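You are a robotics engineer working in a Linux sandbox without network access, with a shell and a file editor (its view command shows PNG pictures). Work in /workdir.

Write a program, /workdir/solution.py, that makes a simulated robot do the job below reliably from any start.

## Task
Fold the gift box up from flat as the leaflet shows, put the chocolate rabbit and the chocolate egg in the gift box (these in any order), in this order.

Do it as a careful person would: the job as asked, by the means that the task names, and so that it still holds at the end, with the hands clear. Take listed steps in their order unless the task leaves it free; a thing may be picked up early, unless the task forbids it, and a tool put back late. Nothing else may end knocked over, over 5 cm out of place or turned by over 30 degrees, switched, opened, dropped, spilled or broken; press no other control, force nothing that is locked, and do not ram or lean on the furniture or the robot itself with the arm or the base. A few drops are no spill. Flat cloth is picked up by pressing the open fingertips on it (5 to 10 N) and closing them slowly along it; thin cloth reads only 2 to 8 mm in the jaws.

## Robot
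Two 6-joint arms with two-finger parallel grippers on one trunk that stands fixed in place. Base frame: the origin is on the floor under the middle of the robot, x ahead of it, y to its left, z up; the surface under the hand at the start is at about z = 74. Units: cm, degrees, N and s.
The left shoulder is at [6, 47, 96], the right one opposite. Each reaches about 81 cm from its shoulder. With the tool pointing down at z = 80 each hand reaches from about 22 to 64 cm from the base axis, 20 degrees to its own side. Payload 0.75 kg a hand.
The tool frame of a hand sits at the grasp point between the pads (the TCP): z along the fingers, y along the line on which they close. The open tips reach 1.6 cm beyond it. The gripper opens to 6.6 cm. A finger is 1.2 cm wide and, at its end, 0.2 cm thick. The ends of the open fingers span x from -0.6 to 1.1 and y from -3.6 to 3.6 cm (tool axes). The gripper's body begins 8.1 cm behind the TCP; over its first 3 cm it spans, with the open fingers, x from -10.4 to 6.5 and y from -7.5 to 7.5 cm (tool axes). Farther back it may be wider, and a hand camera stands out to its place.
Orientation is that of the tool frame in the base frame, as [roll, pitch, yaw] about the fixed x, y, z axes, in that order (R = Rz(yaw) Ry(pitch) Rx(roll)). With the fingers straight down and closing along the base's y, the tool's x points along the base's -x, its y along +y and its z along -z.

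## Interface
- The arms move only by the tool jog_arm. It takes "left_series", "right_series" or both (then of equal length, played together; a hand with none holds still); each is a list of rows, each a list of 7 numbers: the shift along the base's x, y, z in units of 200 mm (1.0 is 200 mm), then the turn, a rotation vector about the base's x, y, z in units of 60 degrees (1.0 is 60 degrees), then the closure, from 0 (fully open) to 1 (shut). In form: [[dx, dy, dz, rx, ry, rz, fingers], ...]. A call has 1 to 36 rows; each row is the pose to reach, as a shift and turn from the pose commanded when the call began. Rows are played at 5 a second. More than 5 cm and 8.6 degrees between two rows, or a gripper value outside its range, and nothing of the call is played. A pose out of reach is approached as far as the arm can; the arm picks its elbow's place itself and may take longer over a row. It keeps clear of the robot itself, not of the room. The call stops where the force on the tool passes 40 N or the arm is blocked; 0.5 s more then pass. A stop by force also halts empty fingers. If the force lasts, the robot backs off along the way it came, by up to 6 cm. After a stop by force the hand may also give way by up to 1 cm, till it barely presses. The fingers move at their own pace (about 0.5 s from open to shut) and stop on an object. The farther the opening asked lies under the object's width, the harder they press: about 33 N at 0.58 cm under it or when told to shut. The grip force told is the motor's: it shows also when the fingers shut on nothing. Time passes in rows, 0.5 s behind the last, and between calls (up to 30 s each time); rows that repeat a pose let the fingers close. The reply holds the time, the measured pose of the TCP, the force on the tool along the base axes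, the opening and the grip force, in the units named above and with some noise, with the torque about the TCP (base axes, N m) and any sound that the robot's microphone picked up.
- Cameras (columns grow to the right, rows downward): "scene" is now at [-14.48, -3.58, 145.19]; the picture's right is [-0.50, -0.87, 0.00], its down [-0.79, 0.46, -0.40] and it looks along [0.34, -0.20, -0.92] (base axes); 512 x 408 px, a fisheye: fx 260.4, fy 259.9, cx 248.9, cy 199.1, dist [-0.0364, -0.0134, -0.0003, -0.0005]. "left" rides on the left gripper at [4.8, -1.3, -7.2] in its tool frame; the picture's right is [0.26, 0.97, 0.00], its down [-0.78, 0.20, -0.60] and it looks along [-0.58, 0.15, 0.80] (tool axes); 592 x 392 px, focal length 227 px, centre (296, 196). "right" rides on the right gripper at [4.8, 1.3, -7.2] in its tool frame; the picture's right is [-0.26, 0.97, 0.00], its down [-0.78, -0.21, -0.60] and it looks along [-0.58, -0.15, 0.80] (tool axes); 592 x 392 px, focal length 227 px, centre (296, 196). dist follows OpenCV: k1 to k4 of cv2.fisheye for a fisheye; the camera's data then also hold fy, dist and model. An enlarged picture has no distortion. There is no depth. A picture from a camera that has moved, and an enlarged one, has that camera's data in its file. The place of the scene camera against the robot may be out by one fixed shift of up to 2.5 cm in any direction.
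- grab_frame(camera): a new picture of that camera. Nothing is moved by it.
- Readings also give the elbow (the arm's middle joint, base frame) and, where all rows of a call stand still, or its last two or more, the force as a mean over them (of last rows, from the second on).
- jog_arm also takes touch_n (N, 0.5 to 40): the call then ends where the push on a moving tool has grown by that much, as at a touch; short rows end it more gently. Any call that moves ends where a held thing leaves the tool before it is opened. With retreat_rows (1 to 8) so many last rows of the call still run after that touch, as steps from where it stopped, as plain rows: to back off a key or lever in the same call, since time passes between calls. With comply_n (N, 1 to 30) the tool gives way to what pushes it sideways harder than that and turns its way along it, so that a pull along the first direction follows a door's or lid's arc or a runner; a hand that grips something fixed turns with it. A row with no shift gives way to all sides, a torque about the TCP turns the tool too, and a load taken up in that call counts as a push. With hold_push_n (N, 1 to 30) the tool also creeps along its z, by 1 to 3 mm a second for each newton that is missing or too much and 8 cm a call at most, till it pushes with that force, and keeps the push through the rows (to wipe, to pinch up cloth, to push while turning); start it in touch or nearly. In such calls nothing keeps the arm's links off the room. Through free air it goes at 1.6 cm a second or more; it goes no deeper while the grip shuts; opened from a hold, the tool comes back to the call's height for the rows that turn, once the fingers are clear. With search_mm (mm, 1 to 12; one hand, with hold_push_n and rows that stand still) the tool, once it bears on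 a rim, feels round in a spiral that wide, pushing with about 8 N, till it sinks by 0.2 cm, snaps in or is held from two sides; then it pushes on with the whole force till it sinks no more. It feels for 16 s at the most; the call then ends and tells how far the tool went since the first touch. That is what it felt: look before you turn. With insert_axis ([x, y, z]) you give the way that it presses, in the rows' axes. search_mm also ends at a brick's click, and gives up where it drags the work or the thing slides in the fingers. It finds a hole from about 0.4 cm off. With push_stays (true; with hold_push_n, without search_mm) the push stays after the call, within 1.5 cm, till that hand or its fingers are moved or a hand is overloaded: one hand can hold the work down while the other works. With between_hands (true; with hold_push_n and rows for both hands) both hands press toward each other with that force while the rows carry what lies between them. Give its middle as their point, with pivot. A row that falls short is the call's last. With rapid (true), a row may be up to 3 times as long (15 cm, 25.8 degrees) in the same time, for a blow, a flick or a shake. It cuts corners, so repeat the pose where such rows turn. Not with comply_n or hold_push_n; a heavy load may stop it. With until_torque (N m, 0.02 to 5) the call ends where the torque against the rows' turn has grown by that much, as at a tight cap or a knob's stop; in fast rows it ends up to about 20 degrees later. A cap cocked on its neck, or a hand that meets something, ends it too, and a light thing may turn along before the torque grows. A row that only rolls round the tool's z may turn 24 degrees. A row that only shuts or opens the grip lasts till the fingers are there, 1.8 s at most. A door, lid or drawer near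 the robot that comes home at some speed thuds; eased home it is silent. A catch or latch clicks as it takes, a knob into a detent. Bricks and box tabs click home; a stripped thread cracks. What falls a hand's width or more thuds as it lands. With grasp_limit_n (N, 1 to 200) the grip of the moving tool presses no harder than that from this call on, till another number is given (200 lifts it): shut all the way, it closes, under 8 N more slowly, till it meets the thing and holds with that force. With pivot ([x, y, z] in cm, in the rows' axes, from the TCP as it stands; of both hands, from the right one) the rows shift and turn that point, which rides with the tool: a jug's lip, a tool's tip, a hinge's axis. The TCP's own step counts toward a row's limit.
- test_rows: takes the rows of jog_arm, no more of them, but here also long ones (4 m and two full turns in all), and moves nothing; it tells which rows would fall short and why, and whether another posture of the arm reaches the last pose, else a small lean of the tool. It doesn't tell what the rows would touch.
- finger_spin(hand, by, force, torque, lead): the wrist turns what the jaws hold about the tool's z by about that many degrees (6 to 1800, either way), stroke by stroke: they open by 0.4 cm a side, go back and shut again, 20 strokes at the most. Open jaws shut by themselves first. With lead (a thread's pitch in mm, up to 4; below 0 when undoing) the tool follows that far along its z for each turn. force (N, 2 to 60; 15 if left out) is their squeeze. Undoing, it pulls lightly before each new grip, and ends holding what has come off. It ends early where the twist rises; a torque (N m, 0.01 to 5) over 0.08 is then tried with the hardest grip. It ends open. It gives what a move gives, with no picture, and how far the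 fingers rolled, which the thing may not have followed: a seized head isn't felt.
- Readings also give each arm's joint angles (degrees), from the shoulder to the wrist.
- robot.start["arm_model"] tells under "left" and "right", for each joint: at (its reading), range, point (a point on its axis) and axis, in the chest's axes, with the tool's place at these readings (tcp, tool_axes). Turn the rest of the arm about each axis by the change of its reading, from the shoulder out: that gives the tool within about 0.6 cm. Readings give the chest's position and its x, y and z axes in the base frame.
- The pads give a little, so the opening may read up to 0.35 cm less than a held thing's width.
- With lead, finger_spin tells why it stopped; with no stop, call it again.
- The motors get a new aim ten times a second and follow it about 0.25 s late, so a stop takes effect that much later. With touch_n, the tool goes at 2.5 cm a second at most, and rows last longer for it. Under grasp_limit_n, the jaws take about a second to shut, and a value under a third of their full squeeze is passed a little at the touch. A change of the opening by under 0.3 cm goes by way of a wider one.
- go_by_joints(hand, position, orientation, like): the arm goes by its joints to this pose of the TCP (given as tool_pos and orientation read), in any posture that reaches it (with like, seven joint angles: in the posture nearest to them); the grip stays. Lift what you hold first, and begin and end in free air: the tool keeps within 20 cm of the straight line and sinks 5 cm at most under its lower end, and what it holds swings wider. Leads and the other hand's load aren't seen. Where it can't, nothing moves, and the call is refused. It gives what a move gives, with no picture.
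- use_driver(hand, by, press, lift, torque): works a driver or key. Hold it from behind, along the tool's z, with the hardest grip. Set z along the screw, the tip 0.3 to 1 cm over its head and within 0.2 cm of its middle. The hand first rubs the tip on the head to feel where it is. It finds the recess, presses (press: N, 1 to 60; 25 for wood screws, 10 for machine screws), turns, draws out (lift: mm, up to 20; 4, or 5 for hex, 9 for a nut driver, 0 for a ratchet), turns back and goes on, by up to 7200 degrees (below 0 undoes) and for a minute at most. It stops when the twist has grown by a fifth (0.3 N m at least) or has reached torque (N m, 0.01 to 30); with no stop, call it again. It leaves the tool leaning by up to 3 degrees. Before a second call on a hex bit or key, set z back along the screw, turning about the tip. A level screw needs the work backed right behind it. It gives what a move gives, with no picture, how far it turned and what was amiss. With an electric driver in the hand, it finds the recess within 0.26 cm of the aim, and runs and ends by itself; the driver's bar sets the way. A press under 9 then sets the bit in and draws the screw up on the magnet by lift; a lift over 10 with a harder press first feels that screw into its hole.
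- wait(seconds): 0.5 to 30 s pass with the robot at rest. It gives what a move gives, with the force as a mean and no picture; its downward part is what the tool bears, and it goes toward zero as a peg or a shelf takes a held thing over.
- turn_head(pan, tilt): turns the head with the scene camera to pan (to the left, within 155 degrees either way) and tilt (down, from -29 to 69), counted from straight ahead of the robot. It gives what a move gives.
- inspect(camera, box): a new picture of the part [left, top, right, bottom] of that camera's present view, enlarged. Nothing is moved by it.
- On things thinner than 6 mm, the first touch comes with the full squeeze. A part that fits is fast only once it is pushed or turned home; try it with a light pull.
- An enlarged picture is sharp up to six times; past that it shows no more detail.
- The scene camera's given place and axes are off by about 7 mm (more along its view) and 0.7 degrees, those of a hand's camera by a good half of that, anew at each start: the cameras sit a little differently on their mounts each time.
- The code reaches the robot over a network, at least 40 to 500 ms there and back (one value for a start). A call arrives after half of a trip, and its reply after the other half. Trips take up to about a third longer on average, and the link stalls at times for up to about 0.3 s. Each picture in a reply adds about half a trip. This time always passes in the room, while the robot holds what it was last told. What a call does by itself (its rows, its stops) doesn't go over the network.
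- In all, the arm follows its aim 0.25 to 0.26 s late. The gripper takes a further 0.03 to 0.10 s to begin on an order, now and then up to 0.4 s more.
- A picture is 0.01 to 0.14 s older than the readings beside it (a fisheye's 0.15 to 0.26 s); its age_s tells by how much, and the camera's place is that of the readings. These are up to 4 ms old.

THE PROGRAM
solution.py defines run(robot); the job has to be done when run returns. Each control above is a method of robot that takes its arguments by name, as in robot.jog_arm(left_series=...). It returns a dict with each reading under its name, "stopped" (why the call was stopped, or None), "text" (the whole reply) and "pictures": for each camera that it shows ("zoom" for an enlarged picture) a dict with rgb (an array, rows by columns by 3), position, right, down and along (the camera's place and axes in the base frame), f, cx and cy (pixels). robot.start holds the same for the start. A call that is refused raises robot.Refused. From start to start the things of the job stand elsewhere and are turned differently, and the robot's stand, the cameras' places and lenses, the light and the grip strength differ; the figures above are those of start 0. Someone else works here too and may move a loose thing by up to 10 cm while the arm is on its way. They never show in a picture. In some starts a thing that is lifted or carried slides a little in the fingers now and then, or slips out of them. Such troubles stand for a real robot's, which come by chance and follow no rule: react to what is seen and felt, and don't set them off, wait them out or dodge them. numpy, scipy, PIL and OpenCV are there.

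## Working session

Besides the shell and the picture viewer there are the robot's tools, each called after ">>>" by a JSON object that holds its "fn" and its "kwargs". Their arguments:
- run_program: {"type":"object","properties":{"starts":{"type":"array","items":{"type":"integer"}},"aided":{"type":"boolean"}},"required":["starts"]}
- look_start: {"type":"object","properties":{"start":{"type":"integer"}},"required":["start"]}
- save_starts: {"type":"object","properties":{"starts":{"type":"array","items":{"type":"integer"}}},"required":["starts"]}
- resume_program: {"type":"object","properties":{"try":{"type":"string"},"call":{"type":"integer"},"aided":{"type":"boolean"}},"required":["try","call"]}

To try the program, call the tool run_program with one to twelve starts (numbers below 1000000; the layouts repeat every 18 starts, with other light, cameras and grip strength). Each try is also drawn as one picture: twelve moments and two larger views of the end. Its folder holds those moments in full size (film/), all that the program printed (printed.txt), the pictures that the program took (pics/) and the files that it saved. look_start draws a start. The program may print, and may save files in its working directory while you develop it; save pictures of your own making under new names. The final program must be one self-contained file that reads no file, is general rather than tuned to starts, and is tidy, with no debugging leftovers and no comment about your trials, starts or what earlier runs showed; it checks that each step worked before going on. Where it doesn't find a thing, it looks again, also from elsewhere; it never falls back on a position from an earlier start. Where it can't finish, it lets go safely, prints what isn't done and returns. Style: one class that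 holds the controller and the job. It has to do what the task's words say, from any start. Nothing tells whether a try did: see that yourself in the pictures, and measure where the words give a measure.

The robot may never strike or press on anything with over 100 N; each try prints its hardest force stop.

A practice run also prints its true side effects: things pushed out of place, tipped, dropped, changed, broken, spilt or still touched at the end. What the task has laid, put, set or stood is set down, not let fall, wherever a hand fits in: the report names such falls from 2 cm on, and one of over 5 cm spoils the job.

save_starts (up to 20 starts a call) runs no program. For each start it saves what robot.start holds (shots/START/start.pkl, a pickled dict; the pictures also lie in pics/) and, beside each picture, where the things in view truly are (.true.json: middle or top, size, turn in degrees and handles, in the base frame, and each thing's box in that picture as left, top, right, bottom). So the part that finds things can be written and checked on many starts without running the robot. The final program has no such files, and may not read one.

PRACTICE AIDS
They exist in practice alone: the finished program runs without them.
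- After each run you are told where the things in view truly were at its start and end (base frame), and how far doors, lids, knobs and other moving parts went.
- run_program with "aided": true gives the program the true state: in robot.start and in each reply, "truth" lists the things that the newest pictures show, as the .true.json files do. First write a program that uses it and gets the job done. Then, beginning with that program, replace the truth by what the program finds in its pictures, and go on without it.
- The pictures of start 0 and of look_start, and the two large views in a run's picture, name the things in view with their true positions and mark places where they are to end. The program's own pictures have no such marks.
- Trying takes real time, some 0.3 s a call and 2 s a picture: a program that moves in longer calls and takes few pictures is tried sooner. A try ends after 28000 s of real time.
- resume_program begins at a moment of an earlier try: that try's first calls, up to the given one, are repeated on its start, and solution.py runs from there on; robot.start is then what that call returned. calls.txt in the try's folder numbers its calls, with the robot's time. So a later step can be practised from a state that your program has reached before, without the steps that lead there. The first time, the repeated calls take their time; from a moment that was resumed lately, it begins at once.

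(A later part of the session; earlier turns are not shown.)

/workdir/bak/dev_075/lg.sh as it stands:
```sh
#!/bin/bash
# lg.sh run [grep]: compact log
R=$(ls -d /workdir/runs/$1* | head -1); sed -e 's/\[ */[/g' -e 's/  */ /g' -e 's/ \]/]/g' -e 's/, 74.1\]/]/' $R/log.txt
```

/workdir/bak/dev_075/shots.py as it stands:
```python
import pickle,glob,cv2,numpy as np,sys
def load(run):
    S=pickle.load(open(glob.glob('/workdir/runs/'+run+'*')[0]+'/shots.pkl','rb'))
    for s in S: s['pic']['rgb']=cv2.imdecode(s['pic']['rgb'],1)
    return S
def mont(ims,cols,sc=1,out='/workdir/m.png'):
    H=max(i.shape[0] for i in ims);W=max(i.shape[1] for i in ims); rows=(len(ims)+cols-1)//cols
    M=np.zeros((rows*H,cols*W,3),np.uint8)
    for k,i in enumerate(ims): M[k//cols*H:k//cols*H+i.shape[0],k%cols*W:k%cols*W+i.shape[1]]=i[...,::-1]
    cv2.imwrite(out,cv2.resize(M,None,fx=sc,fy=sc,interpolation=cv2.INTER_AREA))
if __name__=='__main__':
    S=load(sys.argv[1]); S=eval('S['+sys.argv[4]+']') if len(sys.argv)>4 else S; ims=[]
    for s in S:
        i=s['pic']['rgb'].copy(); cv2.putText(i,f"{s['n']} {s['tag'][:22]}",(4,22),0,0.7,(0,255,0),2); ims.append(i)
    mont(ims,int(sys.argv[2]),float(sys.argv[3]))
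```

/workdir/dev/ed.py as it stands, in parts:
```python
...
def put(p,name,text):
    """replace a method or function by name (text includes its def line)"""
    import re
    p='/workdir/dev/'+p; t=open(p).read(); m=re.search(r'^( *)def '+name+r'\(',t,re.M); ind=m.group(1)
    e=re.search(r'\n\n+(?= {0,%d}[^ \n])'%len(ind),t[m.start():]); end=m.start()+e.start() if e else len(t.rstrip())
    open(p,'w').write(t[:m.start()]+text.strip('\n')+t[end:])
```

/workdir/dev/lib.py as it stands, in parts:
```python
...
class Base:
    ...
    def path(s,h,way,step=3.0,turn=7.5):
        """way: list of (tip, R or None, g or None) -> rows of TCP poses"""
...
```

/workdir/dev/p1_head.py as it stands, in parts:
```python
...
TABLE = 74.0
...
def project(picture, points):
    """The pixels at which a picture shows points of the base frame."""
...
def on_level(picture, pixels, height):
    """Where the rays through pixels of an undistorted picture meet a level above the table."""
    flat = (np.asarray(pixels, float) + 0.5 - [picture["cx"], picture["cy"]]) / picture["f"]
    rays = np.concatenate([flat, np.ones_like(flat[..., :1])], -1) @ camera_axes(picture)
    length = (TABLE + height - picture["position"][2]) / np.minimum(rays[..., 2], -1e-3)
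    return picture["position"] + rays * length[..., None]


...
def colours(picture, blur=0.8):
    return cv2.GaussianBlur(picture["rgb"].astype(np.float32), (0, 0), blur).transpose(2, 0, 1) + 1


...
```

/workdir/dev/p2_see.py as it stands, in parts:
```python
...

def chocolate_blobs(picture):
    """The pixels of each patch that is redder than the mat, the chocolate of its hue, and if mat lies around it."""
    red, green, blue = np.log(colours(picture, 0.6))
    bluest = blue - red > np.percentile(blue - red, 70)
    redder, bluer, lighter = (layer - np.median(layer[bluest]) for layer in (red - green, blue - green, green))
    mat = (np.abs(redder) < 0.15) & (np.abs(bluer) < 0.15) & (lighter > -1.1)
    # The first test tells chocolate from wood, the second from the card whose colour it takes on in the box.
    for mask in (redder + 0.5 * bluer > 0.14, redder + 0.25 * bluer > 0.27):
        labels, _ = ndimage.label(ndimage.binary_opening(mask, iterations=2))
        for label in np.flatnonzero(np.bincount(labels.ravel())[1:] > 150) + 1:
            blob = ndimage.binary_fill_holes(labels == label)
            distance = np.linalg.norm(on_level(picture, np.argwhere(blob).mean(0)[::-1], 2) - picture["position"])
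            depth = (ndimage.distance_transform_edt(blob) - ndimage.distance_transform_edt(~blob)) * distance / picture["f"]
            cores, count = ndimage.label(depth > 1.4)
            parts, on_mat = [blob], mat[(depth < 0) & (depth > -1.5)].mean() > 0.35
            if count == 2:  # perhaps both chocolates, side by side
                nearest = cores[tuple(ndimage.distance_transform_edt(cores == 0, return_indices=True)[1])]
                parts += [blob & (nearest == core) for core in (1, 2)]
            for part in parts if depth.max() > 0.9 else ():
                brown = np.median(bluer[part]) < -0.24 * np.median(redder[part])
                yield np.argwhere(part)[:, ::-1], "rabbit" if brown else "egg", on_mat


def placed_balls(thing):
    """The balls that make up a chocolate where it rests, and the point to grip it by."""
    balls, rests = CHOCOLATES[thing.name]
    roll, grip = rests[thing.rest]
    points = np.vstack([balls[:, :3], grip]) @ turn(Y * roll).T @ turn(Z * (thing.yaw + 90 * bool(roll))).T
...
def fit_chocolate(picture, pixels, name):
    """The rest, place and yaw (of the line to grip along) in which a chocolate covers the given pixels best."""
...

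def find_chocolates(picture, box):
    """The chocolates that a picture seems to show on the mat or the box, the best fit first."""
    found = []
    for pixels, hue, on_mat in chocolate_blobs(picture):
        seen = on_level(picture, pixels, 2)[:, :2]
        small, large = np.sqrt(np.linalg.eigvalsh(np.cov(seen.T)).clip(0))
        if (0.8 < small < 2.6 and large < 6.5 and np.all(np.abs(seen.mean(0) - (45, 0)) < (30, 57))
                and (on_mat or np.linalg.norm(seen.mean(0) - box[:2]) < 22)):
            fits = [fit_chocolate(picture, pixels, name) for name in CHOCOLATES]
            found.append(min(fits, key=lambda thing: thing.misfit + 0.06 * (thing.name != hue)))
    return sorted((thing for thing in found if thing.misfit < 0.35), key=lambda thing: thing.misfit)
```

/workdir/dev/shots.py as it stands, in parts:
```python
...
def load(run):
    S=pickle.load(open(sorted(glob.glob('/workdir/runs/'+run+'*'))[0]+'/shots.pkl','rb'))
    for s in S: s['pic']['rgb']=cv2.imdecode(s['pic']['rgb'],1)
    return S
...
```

```bash
cd /workdir && cat dev/p5_job.py; cat dev/wrap.py; cat dev/e14.py; cat dev/mk.sh; cat dev/ed.py; cat dev/tc2.py
```

```text
    # ------------------------------------------------------------ the chocolates

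    def sight(self, picture, name):
        """Note where a picture shows a chocolate on the table; gives it, or None."""
        for thing in find_chocolates(picture, self.middle):
            if thing.name == name and self.leaflet_gap([[*thing.place, TABLE]]) > 1:
                self.things[name] = thing
                return thing
        return None

    def find(self, name):
        """Look for a chocolate where it last was, then all over the mat, then through the hands' cameras."""
        self.stand_aside()
        views = [(self.things[name].place, (13, 13))] if name in self.things else []
        for middle, reach in views + [((42, y), (24, 26)) for y in (25, -25, 0)]:
            if self.sight(self.zoom(middle, reach), name):
                return self.things[name]
        for k in SIDES:
            for x, y in ((36, 38), (40, 22), (40, 6), (30, 6)):
                view = np.array([x, k * y, TABLE + 16]), oriented(-X * k * RESTING[1], 0), OPEN
                if self.clearance(k, *view) < 1:
                    continue
                self.drive({k: [view]}, step=3.5)
                if self.sight(self.hand_picture(k), name):
                    self.stand_aside()
                    return self.things[name]
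            self.stand_aside()
        raise RuntimeError(f"the {name} is nowhere to be seen")

    def obstacles(self, name):
        """Balls on the edges of the box and in the other chocolate."""
        edges = np.vstack([np.linspace(corners, np.roll(corners, 1, 0), 12).reshape(-1, 3)
                           for _, corners in panels(self.folds)])
        edges = self.middle + edges[edges[:, 2] > 1.5] @ turn(Z * self.yaw).T
        others = [placed_balls(thing)[0] for other, thing in self.things.items() if other != name]
        return np.vstack([np.c_[edges, np.full(len(edges), CARD / 2)], *others])

    def plan_grasp(self, thing, place, yaw):
        """How to take a chocolate to a place, gripped along a yaw there (if any), with room and the least lean."""
        balls, grip = placed_balls(thing)
        around, head = self.obstacles(thing.name), balls[balls[:, 2] > grip[2] + 3]
        near_side = 1 if thing.place[1] + place[1] > 2 * self.middle[1] else -1
        turns = [0] if yaw is None else (yaw - thing.yaw) % 180 - np.array([0, 180])
        best = None
        for lean in (0, 10, 20, 30):
            for k, heading, spin in product(SIDES, range(0, 360 if lean else 1, 45),
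                                            (thing.yaw + 90) % 180 - np.array([0, 180])):
                axes = oriented(turn(Z * heading) @ X * lean, spin)
                point = np.r_[grip[:2], max(grip[2], TABLE + 1.2 + OPEN / 2 * abs(axes[2, 1]))]
                tips = axes @ np.subtract(TIP, PADS)
                room = min(self.clearance(k, point + tips, axes, OPEN, around),
                           self.clearance(k, point + tips + 9 * Z, axes, OPEN),
                           hand_gap(point - axes @ PADS, axes, 5, head) + 1)
                for angle in turns if room > -1 else ():
                    if max(abs(spin), abs(spin + angle)) > 155:
                        continue
                    there = self.clearance(k, np.r_[place, point[2] + CARD] + turn(Z * angle) @ tips,
                                           turn(Z * angle) @ axes, 5.6, around)
                    score = min(room, there + 0.5, 1) - lean / 30 - (abs(spin) + abs(angle)) / 900 + 0.3 * k * near_side
                    if min(room, there) > -1 and (best is None or score > best.score):
                        best = SimpleNamespace(k=k, point=point, axes=axes, turn=angle, room=min(room, there), score=score)
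            if best and best.score > 0.95 - lean / 30:
                break
        return best

    def pick(self, name, place, yaw):
        """Grip a chocolate, after a close look from above it; gives the grasp."""
        thing = self.things[name]
        for _ in range(4):
            grasp = self.plan_grasp(thing, place, yaw)
            if grasp is None:
                raise RuntimeError(f"no hand has room to take the {name}")
            k = self.worker = grasp.k
            self.hands[k].point = PADS
            balls = placed_balls(thing)[0]
            hover = np.r_[grasp.point[:2], max((balls[:, 2] + balls[:, 3]).max() + 3, TABLE + 8.5)]
            turning = [np.clip(hover[0], 32, 42), hover[1], TABLE + 18]
            self.drive({k: [(turning, grasp.axes, OPEN), (np.r_[hover[:2], TABLE + 14],), (hover,)]},
                       step=3.5, degrees=7, free=True)
            seen = self.sight(self.hand_picture(k), name)
            if seen and np.linalg.norm(seen.place - thing.place) < 2 and abs(sin(seen.yaw - thing.yaw)) < sin(25):
                break
            self.stand_aside()
            thing = seen or self.find(name)
        else:
            raise RuntimeError(f"the {name} is not where it seemed to be")
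        change = (seen.yaw - thing.yaw + 90) % 180 - 90
        grasp.axes, grasp.turn = turn(Z * change) @ grasp.axes, grasp.turn - change
        grasp.point[:2] = seen.place
        self.drive({k: [(np.r_[seen.place, hover[2] - 1.5], grasp.axes)]}, step=1, free=True)
        self.drive({k: [(grasp.point + 0.5 * Z,)]}, step=1.2, dwell=2)
        if self.tip(k)[2] > grasp.point[2] + 1.5:
            raise RuntimeError(f"the fingers do not get down beside the {name}")
        self.drive({k: [(grasp.point,)]}, step=0.3, free=True)
        self.set_jaws(k, 0, rows=8, grasp_limit_n=GENTLE)
        if self.width(k) < 3.5:
            raise RuntimeError(f"the fingers have missed the {name}")
        return grasp

    def carry(self, name, grasp, place):
        """Carry a gripped chocolate to above a place: low over the table, and higher only over what is in the way."""
        k, around = grasp.k, self.obstacles(name)
        line = np.linspace(grasp.point[:2], place, int(np.linalg.norm(place - grasp.point[:2]) / 2) + 2)
        apart = np.linalg.norm(line[:, None] - around[:, :2], axis=2) - around[:, 3]
        lifts = 1.5 + (around[:, 2] + around[:, 3] - TABLE - 2 * (apart - 6).clip(0)).max(1, initial=0)
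        roomy = [x > DECK + 12 and self.leaflet_gap([[x + 12, y, TABLE + 10]]) > 0 for x, y in line[1:-1]]
        parts = np.cumsum([0, *roomy, 1]) / (sum(roomy) + 1)
        self.carrying = True
        self.drive({k: [(grasp.point + lifts[0] * Z,)]}, step=1, dwell=1)
        self.drive({k: [(np.r_[point, grasp.point[2] + lift], turn(Z * grasp.turn * part) @ grasp.axes)
                        for point, lift, part in zip(line, lifts, parts)]}, free=True)

    def put(self, name, grasp, place, floor):
        """Set the carried chocolate down on a floor of that height and draw the hand off it."""
        k, point = grasp.k, np.r_[place, grasp.point[2] + floor]
        self.drive({k: [(np.r_[place, self.aim(k)[2]],), (point + Z,)]}, step=1.2, free=True)
        if self.width(k) < 3.5:
            raise RuntimeError(f"the {name} has slipped out of the fingers")
        self.drive({k: [(point - 0.25 * Z,)]}, step=0.3, dwell=2)
        self.carrying = False
        self.set_jaws(k, min(OPEN, self.width(k) + 1.4), rows=6)
        self.things[name].place = place
        self.drive({k: [(point + 10 * Z,)]}, step=1.5, grasp_limit_n=200)

    def in_the_way(self, name, place):
        """Whether a chocolate at a place would be touched as the blank is brought in and folded."""
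        margin, work = ((4.5, (18, 28)), (9, (24, 36)))[name == "rabbit"]
        for part in np.linspace(0, 1, 5):
            middle = self.middle[:2] + part * ([WORK_X, WORK_Y] - self.middle[:2])
            own = np.abs((place - middle) @ turn(Z * self.yaw * (1 - part))[:2, :2])
            if np.linalg.norm((own - [HALF_WIDTH + WALL, FLAP_EDGE]).clip(0)) < margin:
                return True
        return bool(np.all(np.abs(place - [WORK_X - 1.5, WORK_Y - 2]) < work))

    def park(self, name):
        """Stand a chocolate at the nearest place that is out of the way."""
        thing, other = self.find(name), self.obstacles(name)[:, :2]
        places = [place for place in map(np.array, product(np.arange(36.0, 47, 2), np.arange(-46.0, 47)))
                  if not any(self.in_the_way(name, place + [0, y]) for y in (-2.5, 2.5))
                  and np.linalg.norm(other - place, axis=1).min(initial=np.inf) > 10]
        if not places:
            raise RuntimeError(f"there is no place for the {name} to wait")
        place = min(places, key=lambda place: np.linalg.norm(place - thing.place))
        grasp = self.pick(name, place, None)
        self.carry(name, grasp, place)
        self.put(name, grasp, place, 0)

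    def in_the_box(self, name):
        return bool(np.all(np.abs(self.own(LEFT, np.r_[self.things[name].place, TABLE])[:2]) < (4.3, 6.8)))

    def stow(self, name):
        """Set a chocolate into the end of the box that is farther from the other one."""
        def berth():
            return self.spot(end, 0, 4 - overhang, 0)[:2]

        other = next(thing for other, thing in self.things.items() if other != name)
        end, overhang = max(SIDES, key=lambda k: np.linalg.norm(self.spot(k, 0, 4, 0)[:2] - other.place)), 0
        grasp, yaw = self.pick(name, berth(), self.yaw), self.yaw
        balls, grip = placed_balls(self.things[name])
        along = (balls[:, :3] - grip) @ turn(Z * grasp.turn).T @ self.own_axes(end)[:, 1]
        overhang = ((along + balls[:, 3]).max() + (along - balls[:, 3]).min()) / 2
        self.glance()
        self.carry(name, grasp, berth())
        if self.glance():
            self.drive({grasp.k: [(np.r_[berth(), self.aim(grasp.k)[2]],
                                   turn(Z * (self.yaw - yaw)) @ self.hands[grasp.k].axes)]}, free=True)
        self.put(name, grasp, berth(), CARD)

    # ------------------------------------------------------------ the job

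    def until(self, done, step, look, tries=4):
        """Repeat a step until a look shows that it has worked; done is told how often it has been tried."""
        for tried in range(tries + 1):
            if done(tried):
                return
            if tried == tries:
                raise RuntimeError(f"it did not work in {tries} tries")
            try:
                step()
            except RuntimeError as trouble:
                print(f"trying again: {trouble}")
                self.back_off()
            look()

    def look(self):
        """Measure where the box lies and how its panels stand."""
        self.stand_by()
        self.locate_box()
        self.folds = measure_folds(self.picture, self.middle, self.yaw, self.folds)

    def clear_space(self):
        """Move the chocolates that are in the way of the folding."""
        picture = self.zoom((42, 0), (20, 44))
        for name in CHOCOLATES:
            self.sight(picture, name)
            if self.in_the_way(name, self.things[name].place):
                self.until(lambda _: not self.in_the_way(name, self.things[name].place),
                           lambda: self.park(name), lambda: self.find(name))
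                self.stand_by()
                self.locate_box()

    def fold(self, angle, wanted, place, *steps):
        """Bring the box to a place and fold on it until a picture shows the wanted angle, or nearly so on repeats."""
        def attempt():
            self.clear_space()
            self.bring_box(place)
            for step in steps:
                step()

        self.until(lambda tried: angle() >= wanted * (1 - 0.03 * tried), attempt, self.look)

    def fold_walls(self):
        far, near = self.wall_place(False), self.wall_place(True)
        self.fold(lambda: self.folds["wall", RIGHT], 8, far, lambda: self.crease(LEFT))
        self.fold(lambda: self.folds["wall", LEFT], 7, near, lambda: self.crease(RIGHT))
        self.fold(lambda: self.folds["wall", RIGHT], 86, near, lambda: self.raise_wall(RIGHT))
        self.fold(lambda: self.folds["wall", LEFT], 86, far, lambda: self.raise_wall(LEFT))

    def fold_corners(self):
        for k in SIDES:
            self.fold(lambda: self.folds["flap", k], 30, EARS_AT,
                      lambda: self.loosen_flap(k), lambda: self.bend_flap(k))
        for k in SIDES:
            self.fold(lambda: min(self.folds["ear", k, side] for side in SIDES), 60, EARS_AT,
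                      lambda: self.fold_ears(k, [side for side in (k, -k) if self.folds["ear", k, side] < 60]))
        self.fold(lambda: min(self.folds["wall", k] for k in SIDES), 82, ENDS_AT, lambda: self.right_walls(RIGHT))

    def fold_end(self, k):
        def roll():
            self.line_up(k, UPRIGHT)
            self.hold(-k, 0, 3.3)
            if self.folds["end", k] < 12:
                self.lift_end(k)
            self.roll_end(k)
            self.latch(k)

        def latched_angle():
            return self.folds["end", k] if self.clicks > clicks and self.folds["flap", k] >= 100 else 0

        clicks = self.clicks
        self.fold(lambda: self.folds["flap", k], 70, ENDS_AT, lambda: self.curl_flap(k))
        self.fold(latched_angle, 75, ENDS_AT, roll)

    def put_in(self, name):
        def look():
            self.find(name)
            self.spot_box(self.middle)

        look()
        self.until(lambda _: self.in_the_box(name), lambda: self.stow(name), look, tries=6)

    def prepare(self):
        self.survey()
        self.calibrate()
        for name in CHOCOLATES:
            self.find(name)
        self.locate_box()

    def job(self):
        steps = [("find the things", self.prepare),
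                 ("raise the long walls", self.fold_walls),
                 ("fold the ears in", self.fold_corners),
                 ("fold and latch the left end", lambda: self.fold_end(LEFT)),
                 ("fold and latch the right end", lambda: self.fold_end(RIGHT)),
                 ("put the egg into the box", lambda: self.put_in("egg")),
                 ("put the rabbit into the box", lambda: self.put_in("rabbit"))]
        for index, (_, step) in enumerate(steps):
            try:
                step()
            except RuntimeError as trouble:
                self.back_off()
                print(f"Stopped: {trouble}. Not done: {'; '.join(what for what, _ in steps[index:])}.")
                return
        print("Done: the box is folded and latched, and both chocolates are in it.")


import pickle, glob, traceback, time
np.set_printoptions(precision=1, suppress=True, linewidth=200)
def hands_gap(a,b):
    if np.linalg.norm(a[0]-b[0])>40: return 20.
    def boxes(o):
        w=o/2; B=[(-2.6,2.6,-7.6,7.6,-11.5,-7.0),(-10.6,-2.6,-2.3,2.3,-13,-8),(2.6,6.5,-2.6,2.6,-8.8,-5.8),(-2.8,2.8,-3,3,-22,-11)]
        for z0,z1,a,t in((-7,-3,1.7,2.8),(-3,-0.7,1.3,1.9),(-0.7,1.6,0.9,1.0)): B+=[(-a,a,w,w+t,z0,z1),(-a,a,-w-t,-w,z0,z1)]
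        return np.array(B).reshape(-1,3,2)
    best=99
    for u,v in((a,b),(b,a)):
        Q=((hand_shape(u[2])@u[1].T+u[0]-v[0])@v[1])[:,None,:]; B=boxes(v[2])
        d=np.maximum(B[:,:,0]-Q,Q-B[:,:,1]); best=min(best,(np.linalg.norm(np.maximum(d,0),axis=2)+np.minimum(d.max(2),0)).min())
    return best
class Dev(GiftBoxRobot):
    def __init__(s,robot,resume=None):
        d=dict(log=open('log.txt','w'),n=0,states={},shots=[],last={},tag='',truth={})
        if resume:
            run,n=resume; st=pickle.load(open(sorted(glob.glob(f'/workdir/runs/{run}*'))[0]+'/states.pkl','rb'))
            s.__dict__.update(pickle.loads(st[max(k for k in st if k<=n)])); s.__dict__.update(d); s.robot=robot; s.n=n; s.reading={**s.reading,**robot.start}
            s.states={k:v for k,v in st.items() if k<=n}
            if s.scene is not None: s.scene['rgb']=np.zeros((408,512,3),np.uint8)
        else: s.__dict__.update(d); GiftBoxRobot.__init__(s,robot)
    def say(s,*a): print(*a,file=s.log); s.log.flush()
    def snap(s):
        d={k:v for k,v in s.__dict__.items() if k not in('log','states','shots','robot','picture')}
        d['reading']={k:v for k,v in s.reading.items() if k not in('pictures','truth')}; d['picture']=None
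        if s.scene is not None: d['scene']={k:v for k,v in s.scene.items() if k!='rgb'}
        s.states[s.n]=pickle.dumps(d)
    def save(s):
        pickle.dump(s.states,open('states.pkl','wb')); pickle.dump(s.shots,open('shots.pkl','wb'))
    def call(s,c,**a):
        s.n+=1; r=GiftBoxRobot.call(s,c,**a)
        for t in r.get('truth',[]): s.truth[t['name']]=t
        if r['stopped']: s.say('   STOP',r['stopped'][:150])
        for l in r['text'].split('\n'):
            if 'short' in l or l.startswith('heard'): s.say('   ',l[:170])
        return r
    def keep(s,p,kind):
        q=dict(p); q['rgb']=cv2.imencode('.png',p['rgb'])[1]
        s.shots.append(dict(n=s.n,tag=s.tag,kind=kind,pic=q,truth=dict(s.truth),middle=s.middle,yaw=s.yaw,poses={k:s.read_pose(k) for k in SIDES})); s.snap(); return p
    def zoom(s,m,r): return s.keep(GiftBoxRobot.zoom(s,m,r),'zoom')
    def hand_picture(s,k): return s.keep(GiftBoxRobot.hand_picture(s,k),NAMES[k])
    def changes(s):
        o=''
        for n,t in sorted(s.truth.items()):
            if 'now' in t and n.startswith('gift'):
                if abs(t['now']-s.last.get(n,0))>1.5: o+=' '+''.join(w[0] for w in n.split()[2:]).upper()+f"={t['now']:.0f}"; s.last[n]=t['now']
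            elif n in('gift box','chocolate rabbit','chocolate egg'):
                v=np.r_[t['centre'],t['yaw']/8,t['tilt']/8]
                if np.abs(v-s.last.get(n,0)).max()>0.25: o+=f" {n.split()[1]}={t['centre']}{t['yaw']:.0f},{t['tilt']}"; s.last[n]=v
        return o
    def play(s,series,**o):
        if len(series)==2 or True:
            n=len(next(iter(series.values()))); P={k:series.get(k,[(*s.hands[k].sent,s.hands[k].opening)]*n) for k in SIDES}
            g=min(hands_gap(P[1][i],P[-1][i]) for i in range(0,n,2))
            if g<-0.1: s.say('   gap %.1f'%g)
        GiftBoxRobot.play(s,series,**o)
    def drive(s,ways,*a,**o):
        try: GiftBoxRobot.drive(s,ways,*a,**o)
        finally:
            t=f'#{s.n}'
            for k in ways: t+=f" {NAMES[k][0]}{s.own(k,s.tip(k))} e{(s.tip(k)-s.aim(k))@s.own_axes(k)} F{np.linalg.norm(s.reading[NAMES[k]+'_wrist_force']):.0f} w{s.width(k):.1f}"
            s.say(t+s.changes()); s.snap()
    def glance(s):
        m=s.middle; far=GiftBoxRobot.glance(s); t=s.truth.get('gift box'); s.snap()
        s.say(f'#{s.n} glance',*(('none',) if m is s.middle else (s.middle[:2]-m[:2],)),*(('err',s.middle[:2]-t['centre'][:2]) if t else ()),'FAR' if far else ''); return far
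    def look(s):
        GiftBoxRobot.look(s); s.say('   folds',' '.join(f'{n[0][0]}{v}' for n,v in s.folds.items())); s.snap()
    def sight(s,p,name):
        t=GiftBoxRobot.sight(s,p,name); T=s.truth.get('chocolate '+name)
        s.say(f'#{s.n} {name}',*((f'r{t.rest}',t.place,f'y{t.yaw%360:.0f} m{t.misfit:.2f}') if t else ('unseen',)),*(('true',T['centre'][:2],T['yaw']) if T else ())); s.snap(); return t
    def plan_grasp(s,*a):
        g=GiftBoxRobot.plan_grasp(s,*a); s.say('   grasp',*((g.k,tilt_and_spin(g.axes)[0][:2],'spin %.0f'%tilt_and_spin(g.axes)[1],'turn %.0f room %.1f'%(g.turn,g.room)) if g else ('none',))); return g
    def locate_box(s):
        r=GiftBoxRobot.locate_box(s); t=s.truth.get('gift box'); s.snap()
        s.say(f'#{s.n} look',s.middle[:2],'%.1f scale %.3f'%(s.yaw,r),*(('err',s.middle[:2]-t['centre'][:2],'%.1f'%((s.yaw-t['yaw'])%180-90)) if t else ()),s.changes()); return r
def traced(name):
    f=getattr(GiftBoxRobot,name)
    def g(s,*a,**k):
        b=[x for x in a if isinstance(x,(str,int,list,tuple))]; s.tag=f'{name}{b}'; s.say(f'== {s.tag} #{s.n}'); s.snap()
        try: return f(s,*a,**k)
        except RuntimeError as e: s.say('ERR',name,e); raise
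        finally: s.save()
    setattr(Dev,name,g)
for name in 'survey calibrate drag crease raise_wall loosen_flap bend_flap fold_ears right_walls curl_flap lift_end brace_walls roll_end latch seat pick put park stow back_off'.split():
    if hasattr(GiftBoxRobot,name): traced(name)
def run(robot):
    s=Dev(robot)
    try: s.job()
    finally: s.save()
#!/bin/bash
cd /workdir/dev; cat p[1-9]_*.py wrap.py $1.py > ../solution.py; python3 -c "import ast;ast.parse(open('/workdir/solution.py').read())"
def sub(p,*pairs):
    p='/workdir/dev/'+p; t=open(p).read()
    for a,b in zip(pairs[::2],pairs[1::2]):
        assert t.count(a)==1,(a,t.count(a)); t=t.replace(a,b)
    open(p,'w').write(t)
def put(p,name,text):
    """replace a method or function by name (text includes its def line)"""
    import re
    p='/workdir/dev/'+p; t=open(p).read(); m=re.search(r'^( *)def '+name+r'\(',t,re.M); ind=m.group(1)
    e=re.search(r'\n\n+(?= {0,%d}[^ \n])'%len(ind),t[m.start():]); end=m.start()+e.start() if e else len(t.rstrip())
    open(p,'w').write(t[:m.start()]+text.strip('\n')+t[end:])
import sys,time; sys.path.insert(0,'/workdir/dev')
from shots import *
exec(open('/workdir/dev/p1_head.py').read()+open('/workdir/dev/p2_see.py').read())
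import re
for run in sys.argv[1:]:
    log=open(sorted(glob.glob('/workdir/runs/'+run+'*'))[0]+'/log.txt').read()
    ns=sorted({int(n) for n in re.findall(r'^#(\d+) (?:egg|rabbit) ',log,re.M)}); seen=set(); o=run; t=time.process_time(); c=0
    for s in load(run):
        if s['n'] not in ns: continue
        T={n:s['truth'].get('chocolate '+n) for n in CHOCOLATES}
        key=(s['kind'],s['pic']['f']//50,str([np.round(t_['centre']) for t_ in T.values() if t_]))
        if key in seen: continue
        seen.add(key); F=find_chocolates(s['pic'],s['middle']); c+=1
        for n,t_ in T.items():
            f=next((f for f in F if f.name==n),None); px=project(s['pic'],t_['centre']) if t_ else (-1,-1); H,W=s['pic']['rgb'].shape[:2]
            inview=15<px[0]<W-15 and 15<px[1]<H-15
            if f and t_:
                e=np.linalg.norm(f.place-t_['centre'][:2])
                if e>1.2 or f.misfit>0.25: o+=f" [{s['n']}{s['kind'][0]} {n[0]}{f.rest} e{e:.1f} m{f.misfit:.2f}]"
            elif inview: o+=f" [{s['n']}{s['kind'][0]} {n[0]} MISS]"
    print(o,c,'pics %.1fs each'%((time.process_time()-t)/c),flush=True)
```

```bash
cd /workdir && cat dev/shots.py; cat > /tmp/fe.py <<'E'
import sys,time; sys.path.insert(0,'/workdir/dev')
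from shots import *
exec(open('/workdir/dev/p1_head.py').read()+open('/workdir/dev/p2_see.py').read())
ims=[]
for run,n in (('084_start12',33),('084_start16',28),('083',568),('084_start8',615)):
    for s in load(run):
        if s['n']==n:
            im=s['pic']['rgb'].copy()
            for f in find_chocolates(s['pic'],s['middle']):
                print(run,n,f.name,f.rest,f.place.round(1),round(f.misfit,2))
                u,v=project(s['pic'],np.r_[f.place,TABLE+2]).astype(int)
                cv2.putText(im,f.name[0]+'%.2f'%f.misfit,(int(u),int(v)),0,0.6,(0,255,0),2)
            print({k:(t['centre'],t['yaw']) for k,t in s['truth'].items() if 'choc' in k})
            ims.append(cv2.resize(im,(600,int(600*im.shape[0]/im.shape[1]))))
H=max(i.shape[0] for i in ims); ims=[np.pad(i,((0,H-i.shape[0]),(0,0),(0,0))) for i in ims]
cv2.imwrite('/tmp/fe.png',np.vstack([np.hstack(ims[:2]),np.hstack(ims[2:4])])[...,::-1])
E
python3 /tmp/fe.py
```

```text
import pickle,glob,cv2,numpy as np,sys
def load(run):
    S=pickle.load(open(sorted(glob.glob('/workdir/runs/'+run+'*'))[0]+'/shots.pkl','rb'))
    for s in S: s['pic']['rgb']=cv2.imdecode(s['pic']['rgb'],1)
    return S
def mont(ims,cols,sc=1,out='/workdir/m.png'):
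    H=max(i.shape[0] for i in ims);W=max(i.shape[1] for i in ims); rows=(len(ims)+cols-1)//cols
    M=np.zeros((rows*H,cols*W,3),np.uint8)
    for k,i in enumerate(ims): M[k//cols*H:k//cols*H+i.shape[0],k%cols*W:k%cols*W+i.shape[1]]=i[...,::-1]
    cv2.imwrite(out,cv2.resize(M,None,fx=sc,fy=sc,interpolation=cv2.INTER_AREA))
if __name__=='__main__':
    S=load(sys.argv[1]); S=eval('S['+sys.argv[4]+']') if len(sys.argv)>4 else S; ims=[]
    for s in S:
        i=s['pic']['rgb'].copy(); cv2.putText(i,f"{s['n']} {s['tag'][:22]}",(4,22),0,0.7,(0,255,0),2); ims.append(i)
    mont(ims,int(sys.argv[2]),float(sys.argv[3]))
084_start12 33 rabbit 0 [36.9 22.5] 0.11
084_start12 33 egg 0 [37.4 22.9] 0.14
084_start12 33 egg 0 [ 22.5 -32.7] 0.16
084_start12 33 rabbit 0 [37.2 23. ] 0.19
084_start12 33 egg 0 [ 22.6 -33. ] 0.31
{'chocolate rabbit': ([37.8, 23.1, 77.9], -14.0), 'chocolate egg': ([22.0, -33.0, 75.5], -137.0)}
084_start16 28 rabbit 0 [38.1 23. ] 0.08
084_start16 28 rabbit 0 [38.2 23.1] 0.14
084_start16 28 rabbit 0 [38.1 22.9] 0.21
084_start16 28 egg 0 [38.4 23. ] 0.26
{'chocolate rabbit': ([38.9, 23.1, 77.9], -56.0), 'chocolate egg': ([47.8, -29.1, 75.5], 99.0)}
083 568 egg 0 [ 35.6 -16.8] 0.18
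083 568 egg 0 [ 35.7 -16.6] 0.19
083 568 rabbit 1 [37.2 42. ] 0.21
083 568 rabbit 1 [37.2 42. ] 0.23
083 568 rabbit 0 [37.  42.6] 0.29
{'chocolate rabbit': ([37.4, 43.9, 76.9], 11.0), 'chocolate egg': ([36.3, -2.5, 75.8], 89.0)}
084_start8 615 egg 0 [19.9 47.7] 0.26
{'chocolate rabbit': ([37.7, 4.8, 78.2], -10.0), 'chocolate egg': ([37.1, -2.9, 75.8], -90.0)}
```

View /tmp/fe.png

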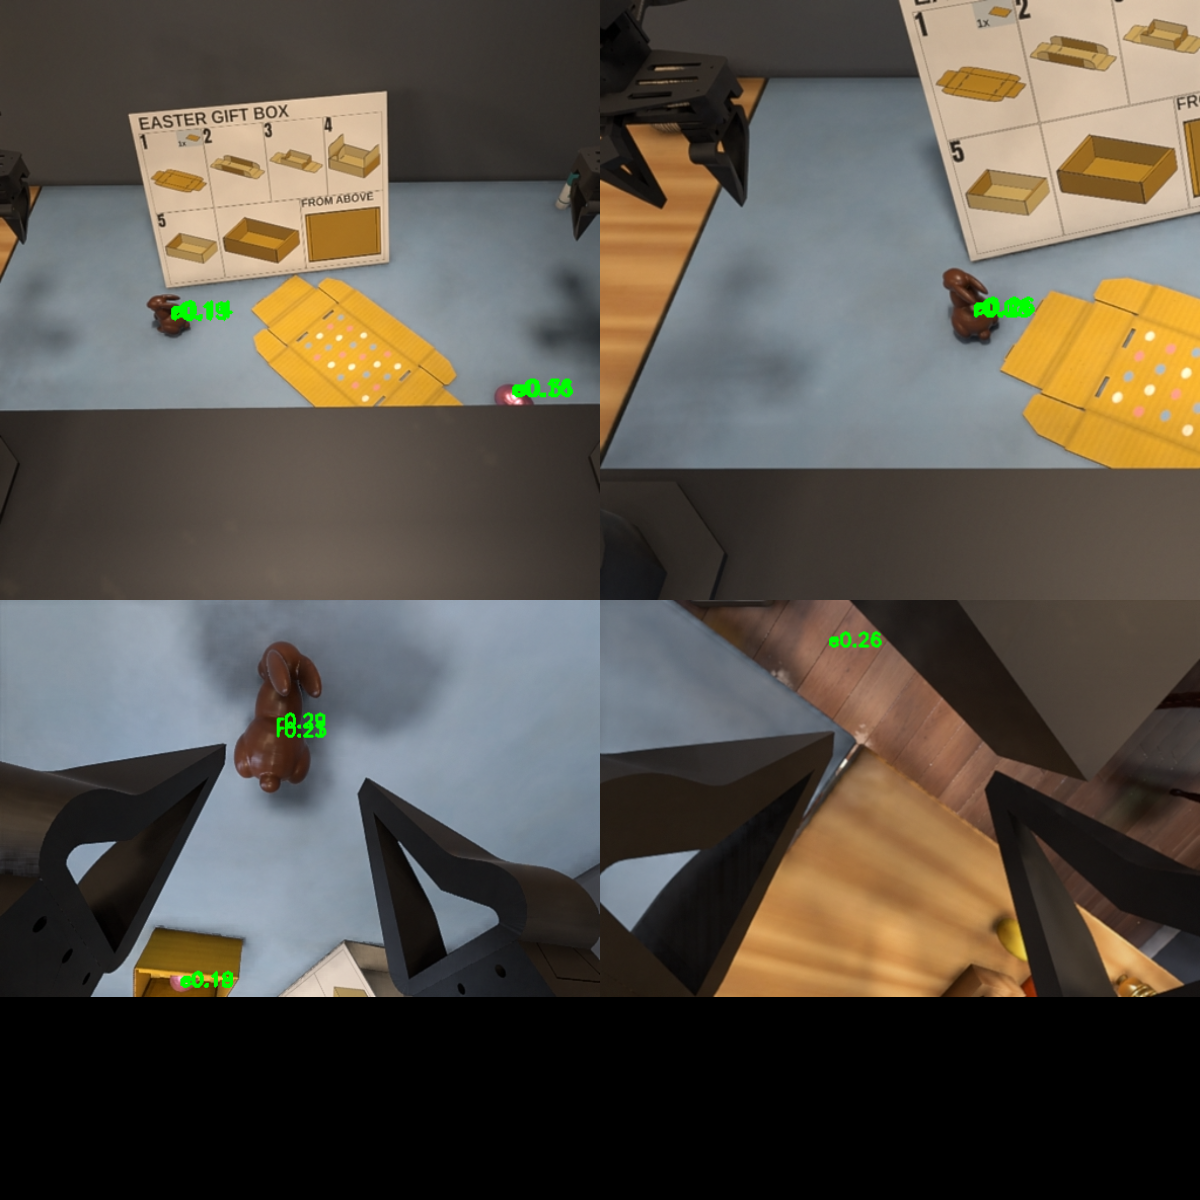

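```bash
cd /workdir/dev && python3 - <<'E'
from ed import *
put('p2_see.py','chocolate_blobs','''
def chocolate_blobs(picture):
    """The pixels of each patch that is redder than the mat, the chocolates it may be, and if mat lies around it."""
    red, green, blue = np.log(colours(picture, 0.6))
    bluest = blue - red > np.percentile(blue - red, 70)
    redder, bluer, lighter = (layer - np.median(layer[bluest]) for layer in (red - green, blue - green, green))
    mat = (np.abs(redder) < 0.15) & (np.abs(bluer) < 0.15) & (lighter > -1.1)
    # The first test tells chocolate from wood, the second from the card whose colour it takes on in the box.
    for mask in (redder + 0.5 * bluer > 0.14, redder + 0.25 * bluer > 0.27):
        labels, _ = ndimage.label(ndimage.binary_opening(mask, iterations=2))
        for label in np.flatnonzero(np.bincount(labels.ravel())[1:] > 150) + 1:
            blob = ndimage.binary_fill_holes(labels == label)
            ray = on_level(picture, np.argwhere(blob).mean(0)[::-1], 2) - picture["position"]
            depth = ndimage.distance_transform_edt(blob) - ndimage.distance_transform_edt(~blob)
            depth *= np.linalg.norm(ray) / picture["f"]
            if depth.max() < 0.9 or np.linalg.norm(ray[:2]) > -1.5 * ray[2]:
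                continue
            cores, count = ndimage.label(depth > 1.4)
            parts, on_mat = [blob], mat[(depth < 0) & (depth > -1.5)].mean() > 0.35
            if count == 2:  # perhaps both chocolates, side by side
                nearest = cores[tuple(ndimage.distance_transform_edt(cores == 0, return_indices=True)[1])]
                parts += [blob & (nearest == core) for core in (1, 2)]
            for part in parts:
                brown = np.median(bluer[part]) < -0.24 * np.median(redder[part])
                names = ("rabbit", "egg") if brown else ("egg", "rabbit")
                yield np.argwhere(part)[:, ::-1], names if part is blob else names[:1], on_mat
''')
put('p2_see.py','find_chocolates','''
def find_chocolates(picture, box):
    """The chocolates that a picture seems to show on the mat or the box, the best fit first."""
    fits, found = [], []
    for pixels, names, on_mat in chocolate_blobs(picture):
        seen = on_level(picture, pixels, 2)[:, :2]
        small, large = np.sqrt(np.linalg.eigvalsh(np.cov(seen.T)).clip(0))
        if (0.8 < small < 2.6 and large < 6.5 and np.all(np.abs(seen.mean(0) - (45, 0)) < (30, 57))
                and (on_mat or np.linalg.norm(seen.mean(0) - box[:2]) < 22)):
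            for name in names:
                fits.append(fit_chocolate(picture, pixels, name))
                fits[-1].misfit += 0.06 * (name != names[0])
    for thing in sorted(fits, key=lambda thing: thing.misfit):
        if thing.misfit < 0.35 and all(np.linalg.norm(thing.place - other.place) > 3.5 for other in found):
            found.append(thing)
    return found
''')
E
cd /workdir; ls runs | tail -30 | tr '\n' ' '; time python3 dev/tc2.py 075_start1 075_start3 083 084_start8 084_start12 084_start16 084_start9
```

```text
065_start36 065_start54 068_start17 069_start17 069_start3 069_start8 070_start17 070_start3 070_start8 071_start3 071_start8 072_start3 073_start3 074_start3 075_start1 075_start12 075_start3 075_start8 076_start8 077_start1 078_start1 079_start1 080_start1 081_start1 082_start1 083_start1 084_start12 084_start16 084_start8 084_start9 075_start1 [474l e MISS] 13 pics 1.7s each
075_start3 [33z r0 e1.2 m0.07] [97z r MISS] [150z r0 e1.2 m0.12] 17 pics 2.0s each
083 [422z r1 e1.3 m0.19] [565z r1 e1.3 m0.21] [568l e MISS] [568l r1 e1.9 m0.21] [583z r1 e2.0 m0.30] 7 pics 1.9s each
084_start8 [97z r0 e0.1 m0.33] [615l e0 e53.5 m0.32] 24 pics 2.2s each
084_start12 [35z e0 e0.6 m0.25] [37r e0 e1.3 m0.05] [73z r0 e1.3 m0.09] [109z r0 e1.2 m0.11] 10 pics 1.7s each
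084_start16 6 pics 1.9s eachTraceback (most recent call last):
  File "/workdir/dev/tc2.py", line 21, in <module>
    print(o,c,'pics %.1fs each'%((time.process_time()-t)/c),flush=True)
                                 ~~~~~~~~~~~~~~~~~~~~~~~^~
ZeroDivisionError: float division by zero

real	2m32.039s
user	2m27.449s
sys	0m3.991s
```

```bash
cd /workdir; cat dev/tf.py; cat dev/e17.py; cat dev/lg.sh dev/lc.sh; grep -n "loosen_flap" -A14 runs/084_start16/log.txt | sed -n 1,75p | cut -c1-170
```

```text
import sys,time; sys.path.insert(0,'/workdir/dev')
from shots import *
exec(open('/workdir/dev/p1_head.py').read()+open('/workdir/dev/p2_see.py').read())
FLAT={**{('wall',k):0 for k in SIDES},**{('ear',k,s):0 for k in SIDES for s in SIDES},**{(n,k):0 for k in SIDES for n in('end','flap')}}
def true_folds(T):
    m=1 if T['gift box']['yaw']<0 else -1; g=lambda n:T.get('gift box '+n,{}).get('now',np.nan)
    E={m:'left',-m:'right'}; W={m:'back',-m:'front'}; F={}
    for k in SIDES:
        F['wall',k]=g(W[k]+' wall'); F['end',k]=g(E[k]+' outer wall'); F['flap',k]=g(E[k]+' wall top')+g(E[k]+' inner wall')
        for s in SIDES: F['ear',k,s]=g(f'{E[k]} {W[k*s]} ear')
    return F
if __name__=='__main__':
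  for run in sys.argv[1:]:
    ims=[]
    for s in load(run):
        p=s['pic']
        if s['kind']!='zoom' or s['n']<36 or p['f']>1000: continue
        d=find_dots(p)
        if d is None: continue
        mid,yaw,_=floor_pose(p,*d); t=time.process_time(); T=true_folds(s['truth']); F=measure_folds(p,mid,yaw,{n:(90 if T[n]>40 and n[0] in('wall','ear') else 0) for n in FLAT})
        print(s['n'],s['tag'][:7],' '.join(f"{n[0][0]}{F[n]}/{T[n]:.0f}" for n in F),'%.1fs'%(time.process_time()-t))
        im=p['rgb'].copy()
        for _,c in panels(F): cv2.polylines(im,[(16*project(p,mid+c@turn(Z*yaw).T)).astype(np.int32)],True,(0,0,255),1,cv2.LINE_AA,4)
        ims.append(im[130:400])
    mont(ims[-9:],3,0.9)
def loosen(s,k,N,deep,fine):
        def at(*places):
            return [(0, y, table + z) for y, z in places]
        s.say('== try',k,N,deep)
        s.line_up(k, (0, 10, 0))
        s.hands[k].point = (0.25, k * OPEN / 2, 1.6)
        s.work(k, (0, 20.3, 9), (0, 20.3, 1.5), free=True)
        s.hold(-k, 0, 3.3)
        table = s.feel_table(k, 0, 20.2)
        s.say('err',s.hands[k].error*10)
        if deep:
            for f in (8,11):
                s.drive({k: [(None,)] * 3}, {k: -f * Z}, loading=True); s.say('   z %.2f'%(s.tip(k)[2]-TABLE))
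            s.touch([k],0); table=s.aim(k)[2]-TABLE+0.05; s.say('err',s.hands[k].error*10)
        s.work(k, *at((19.2, 0)), push=[(0, -1, 0), (0, -2, 0), (0, -4, -1)], step=0.35); s.say('   z %.2f'%(s.tip(k)[2]-TABLE))
        s.work(k, *at(*[(19.2, 0)] * 4), push=(0, -N, -1)); s.say('   z %.2f'%(s.tip(k)[2]-TABLE))
        edge = s.own(k, s.tip(k))[1]
        for angles in ([(2,),(5,),(9,),(14,),(20,),(26,32,38)] if fine else [(2, 5, 9, 14, 20, 26, 32, 38)]):
          s.work(k, *at(*((edge - 5.2 + 5.2 * cos(a), 5.2 * sin(a)) for a in angles)),
                  push=[(0, -N * cos(a - 14), -N * sin(a - 14)) for a in angles], step=1, dwell=1)
        s.work(k, *at((19.5, 3.2)), push=(0, 0, 0))
        s.look()
        return s.truth['gift box right wall top']['now']+s.truth['gift box right inner wall']['now']>5
def run(robot):
    s=Dev(robot,('080_start1',257))
    try:
        s.look()
        loosen(s,1,7,False,True) or loosen(s,1,7,True,False) or loosen(s,1,9,True,False) or loosen(s,1,11,True,False)
    except RuntimeError as e: print('ERR',e)
    finally: s.save()
#!/bin/bash
# lg.sh run [grep]: compact log
R=/workdir/runs/$1; [ -d $R ] || R=$(ls -d /workdir/runs/$1* | head -1); sed -e 's/\[ */[/g' -e 's/  */ /g' -e 's/ \]/]/g' -e 's/, 74.1\]/]/' $R/log.txt
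#!/bin/bash
# lc.sh run from-pattern: only lines with changes
/workdir/dev/lg.sh $1 | awk "/$2/{f=1} f" | grep -vE "^#[0-9]+( [lr]\[[^]]*\] e\[[^]]*\] F[0-9]+ w[0-9.]+)+ ?$" | sed -e 's/stopped in //' -e 's/; the commanded.*//' | cut -c1-130
203:== loosen_flap[1] #190
204-#191 l[ 0.2 14.8 11.1] e[ 0.2 -0.2  0.1] F13 w6.6 r[-0.2 10.9 11. ] e[-0.2 -0.1  0. ] F14 w0.0
205-#192 glance [0. 0.] err [-0.3  0.2] 
206-#193 l[ 0.2 20.5  1.5] e[0.2 0.2 0. ] F7 w6.6
207-#194 r[-0.   3.3  1.4] e[-0.   0.  -0.1] F6 w0.0
208-#195 r[0.  3.3 0.6] e[0.  0.  0.2] F18 w0.0
209-#196 r[-0.   3.2  0.6] e[-0.  -0.1  0.1] F11 w0.0
210-#197 r[-0.   3.2  0.5] e[-0.  -0.1 -0. ] F23 w0.0
211-#198 r[-0.   3.2  0.5] e[-0.  -0.1 -0. ] F13 w0.0
212-#199 glance [0.1 0.1] err [-0.4  0.2] 
213-#200 l[ 0.  20.5  0.4] e[0.  0.3 0.4] F24 w6.6
214-#201 l[ 0.  20.5  0.4] e[0.  0.3 0.4] F25 w6.6
215-#202 l[ 0.2 19.3  0.1] e[ 0.2  0.1 -0. ] F21 w6.6
216-#203 l[ 0.2 19.2  0. ] e[ 0.2  0.  -0. ] F23 w6.6 r[0.1 3.4 0.5] e[-0.  0. -0.] F17 w0.0
217-#204 l[ 0.1 16.9  3.7] e[ 0.1 -1.2  0.4] F8 w6.6
--
246:== loosen_flap[1] #230
247-#231 l[ 0.2 14.9 11.1] e[ 0.2 -0.1  0.1] F14 w6.6 r[-0.1 11.  11. ] e[-0.1 -0.  -0. ] F16 w0.0
248-#232 glance [0. 0.] err [-0.4  0.2] 
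249-#233 l[ 0.1 20.4  1.5] e[ 0.1  0.1 -0. ] F6 w6.6
250-#234 r[0.  3.3 1.6] e[ 0.  -0.   0.1] F7 w0.0
251-#235 r[0.2 3.3 0.5] e[0.2 0.  0.1] F16 w0.0
252-#236 r[0.1 3.2 0.5] e[ 0.1 -0.1  0. ] F10 w0.0
253-#237 r[0.1 3.2 0.5] e[ 0.1 -0.1 -0. ] F25 w0.0
254-#238 r[0.1 3.2 0.5] e[ 0.1 -0.1 -0. ] F14 w0.0
255-#239 glance [0.1 0.1] err [-0.3  0.2] 
256-#240 l[-0.2 20.5  0.3] e[-0.2  0.3  0.3] F24 w6.6
257-#241 l[-0.1 20.5  0.3] e[-0.1  0.3  0.3] F23 w6.6
258-#242 l[ 0.2 19.3  0. ] e[ 0.2  0.1 -0. ] F22 w6.6
259-#243 l[ 0.3 19.2  0. ] e[ 0.3  0.  -0. ] F17 w6.7 r[0.2 3.5 0.5] e[ 0.1  0.1 -0. ] F17 w0.0
260-#244 l[ 0.1 16.8  3.7] e[ 0.1 -1.3  0.4] F9 w6.6
--
289:== loosen_flap[1] #270
290-#271 l[ 0.1 14.6 11.1] e[ 0.1 -0.4  0.1] F13 w6.6 r[-0.  11.  10.8] e[-0.   0.  -0.2] F15 w0.0
291-#272 glance [0. 0.] err [-0.4  0.2] 
292-#273 l[ 0.1 20.3  1.6] e[ 0.1 -0.   0.1] F7 w6.6
293-#274 r[-0.   3.4  1.5] e[-0.   0.1  0. ] F7 w0.0
294-#275 r[0.2 3.4 0.5] e[0.2 0.1 0.1] F18 w0.0
295-#276 r[0.  3.4 0.5] e[0.  0.1 0. ] F16 w0.0
296-#277 r[0.1 3.4 0.5] e[ 0.1  0.1 -0. ] F24 w0.0
297-#278 r[0.1 3.4 0.5] e[ 0.1  0.1 -0. ] F16 w0.0
298-#279 glance [0.1 0.2] err [-0.3  0.2] 
299-#280 l[-0.  20.1  0.3] e[-0.  -0.1  0.3] F14 w6.6
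300-#281 l[-0.  20.1  0.3] e[-0.  -0.1  0.3] F19 w6.6
301-#282 l[ 0.2 19.3  0.1] e[0.2 0.1 0. ] F22 w6.6
302-#283 l[ 0.3 19.3  0.1] e[ 0.3  0.1 -0. ] F25 w6.6 r[0.2 3.6 0.5] e[ 0.   0.1 -0. ] F19 w0.0
303-#284 l[ 0.  16.9  3.7] e[ 0.  -1.2  0.4] F10 w6.6
--
332:== loosen_flap[1] #310
333-#311 l[-0.  14.8 11.2] e[-0.  -0.2  0.2] F13 w6.6 r[-0.  11.1 10.8] e[-0.   0.1 -0.2] F15 w0.0
334-#312 glance [-0. -0.] err [-0.4  0.2] 
335-#313 l[-0.1 20.4  1.5] e[-0.1  0.1  0. ] F6 w6.6
336-#314 r[0.2 3.5 1.2] e[ 0.2  0.2 -0.3] F6 w0.0
337-#315 r[0.1 3.5 0.5] e[0.1 0.2 0.1] F18 w0.0
338-#316 r[0.1 3.4 0.5] e[0.1 0.1 0. ] F13 w0.0
339-#317 r[0.  3.4 0.5] e[ 0.   0.1 -0. ] F25 w0.0
340-#318 r[0.  3.4 0.5] e[ 0.   0.1 -0. ] F17 w0.0
341-#319 glance [0.1 0.1] err [-0.3  0.3] 
342-#320 l[-0.3 20.4  0.4] e[-0.3  0.2  0.3] F17 w6.6
343-#321 l[-0.2 20.4  0.4] e[-0.2  0.2  0.3] F21 w6.6
344-#322 l[ 0.1 19.4  0. ] e[ 0.1  0.2 -0. ] F19 w6.6
345-#323 l[ 0.2 19.3  0. ] e[ 0.2  0.1 -0. ] F18 w6.6 r[0.1 3.6 0.5] e[ 0.   0.2 -0. ] F20 w0.0
346-#324 l[-0.  16.9  3.6] e[-0.  -1.3  0.4] F9 w6.6
```

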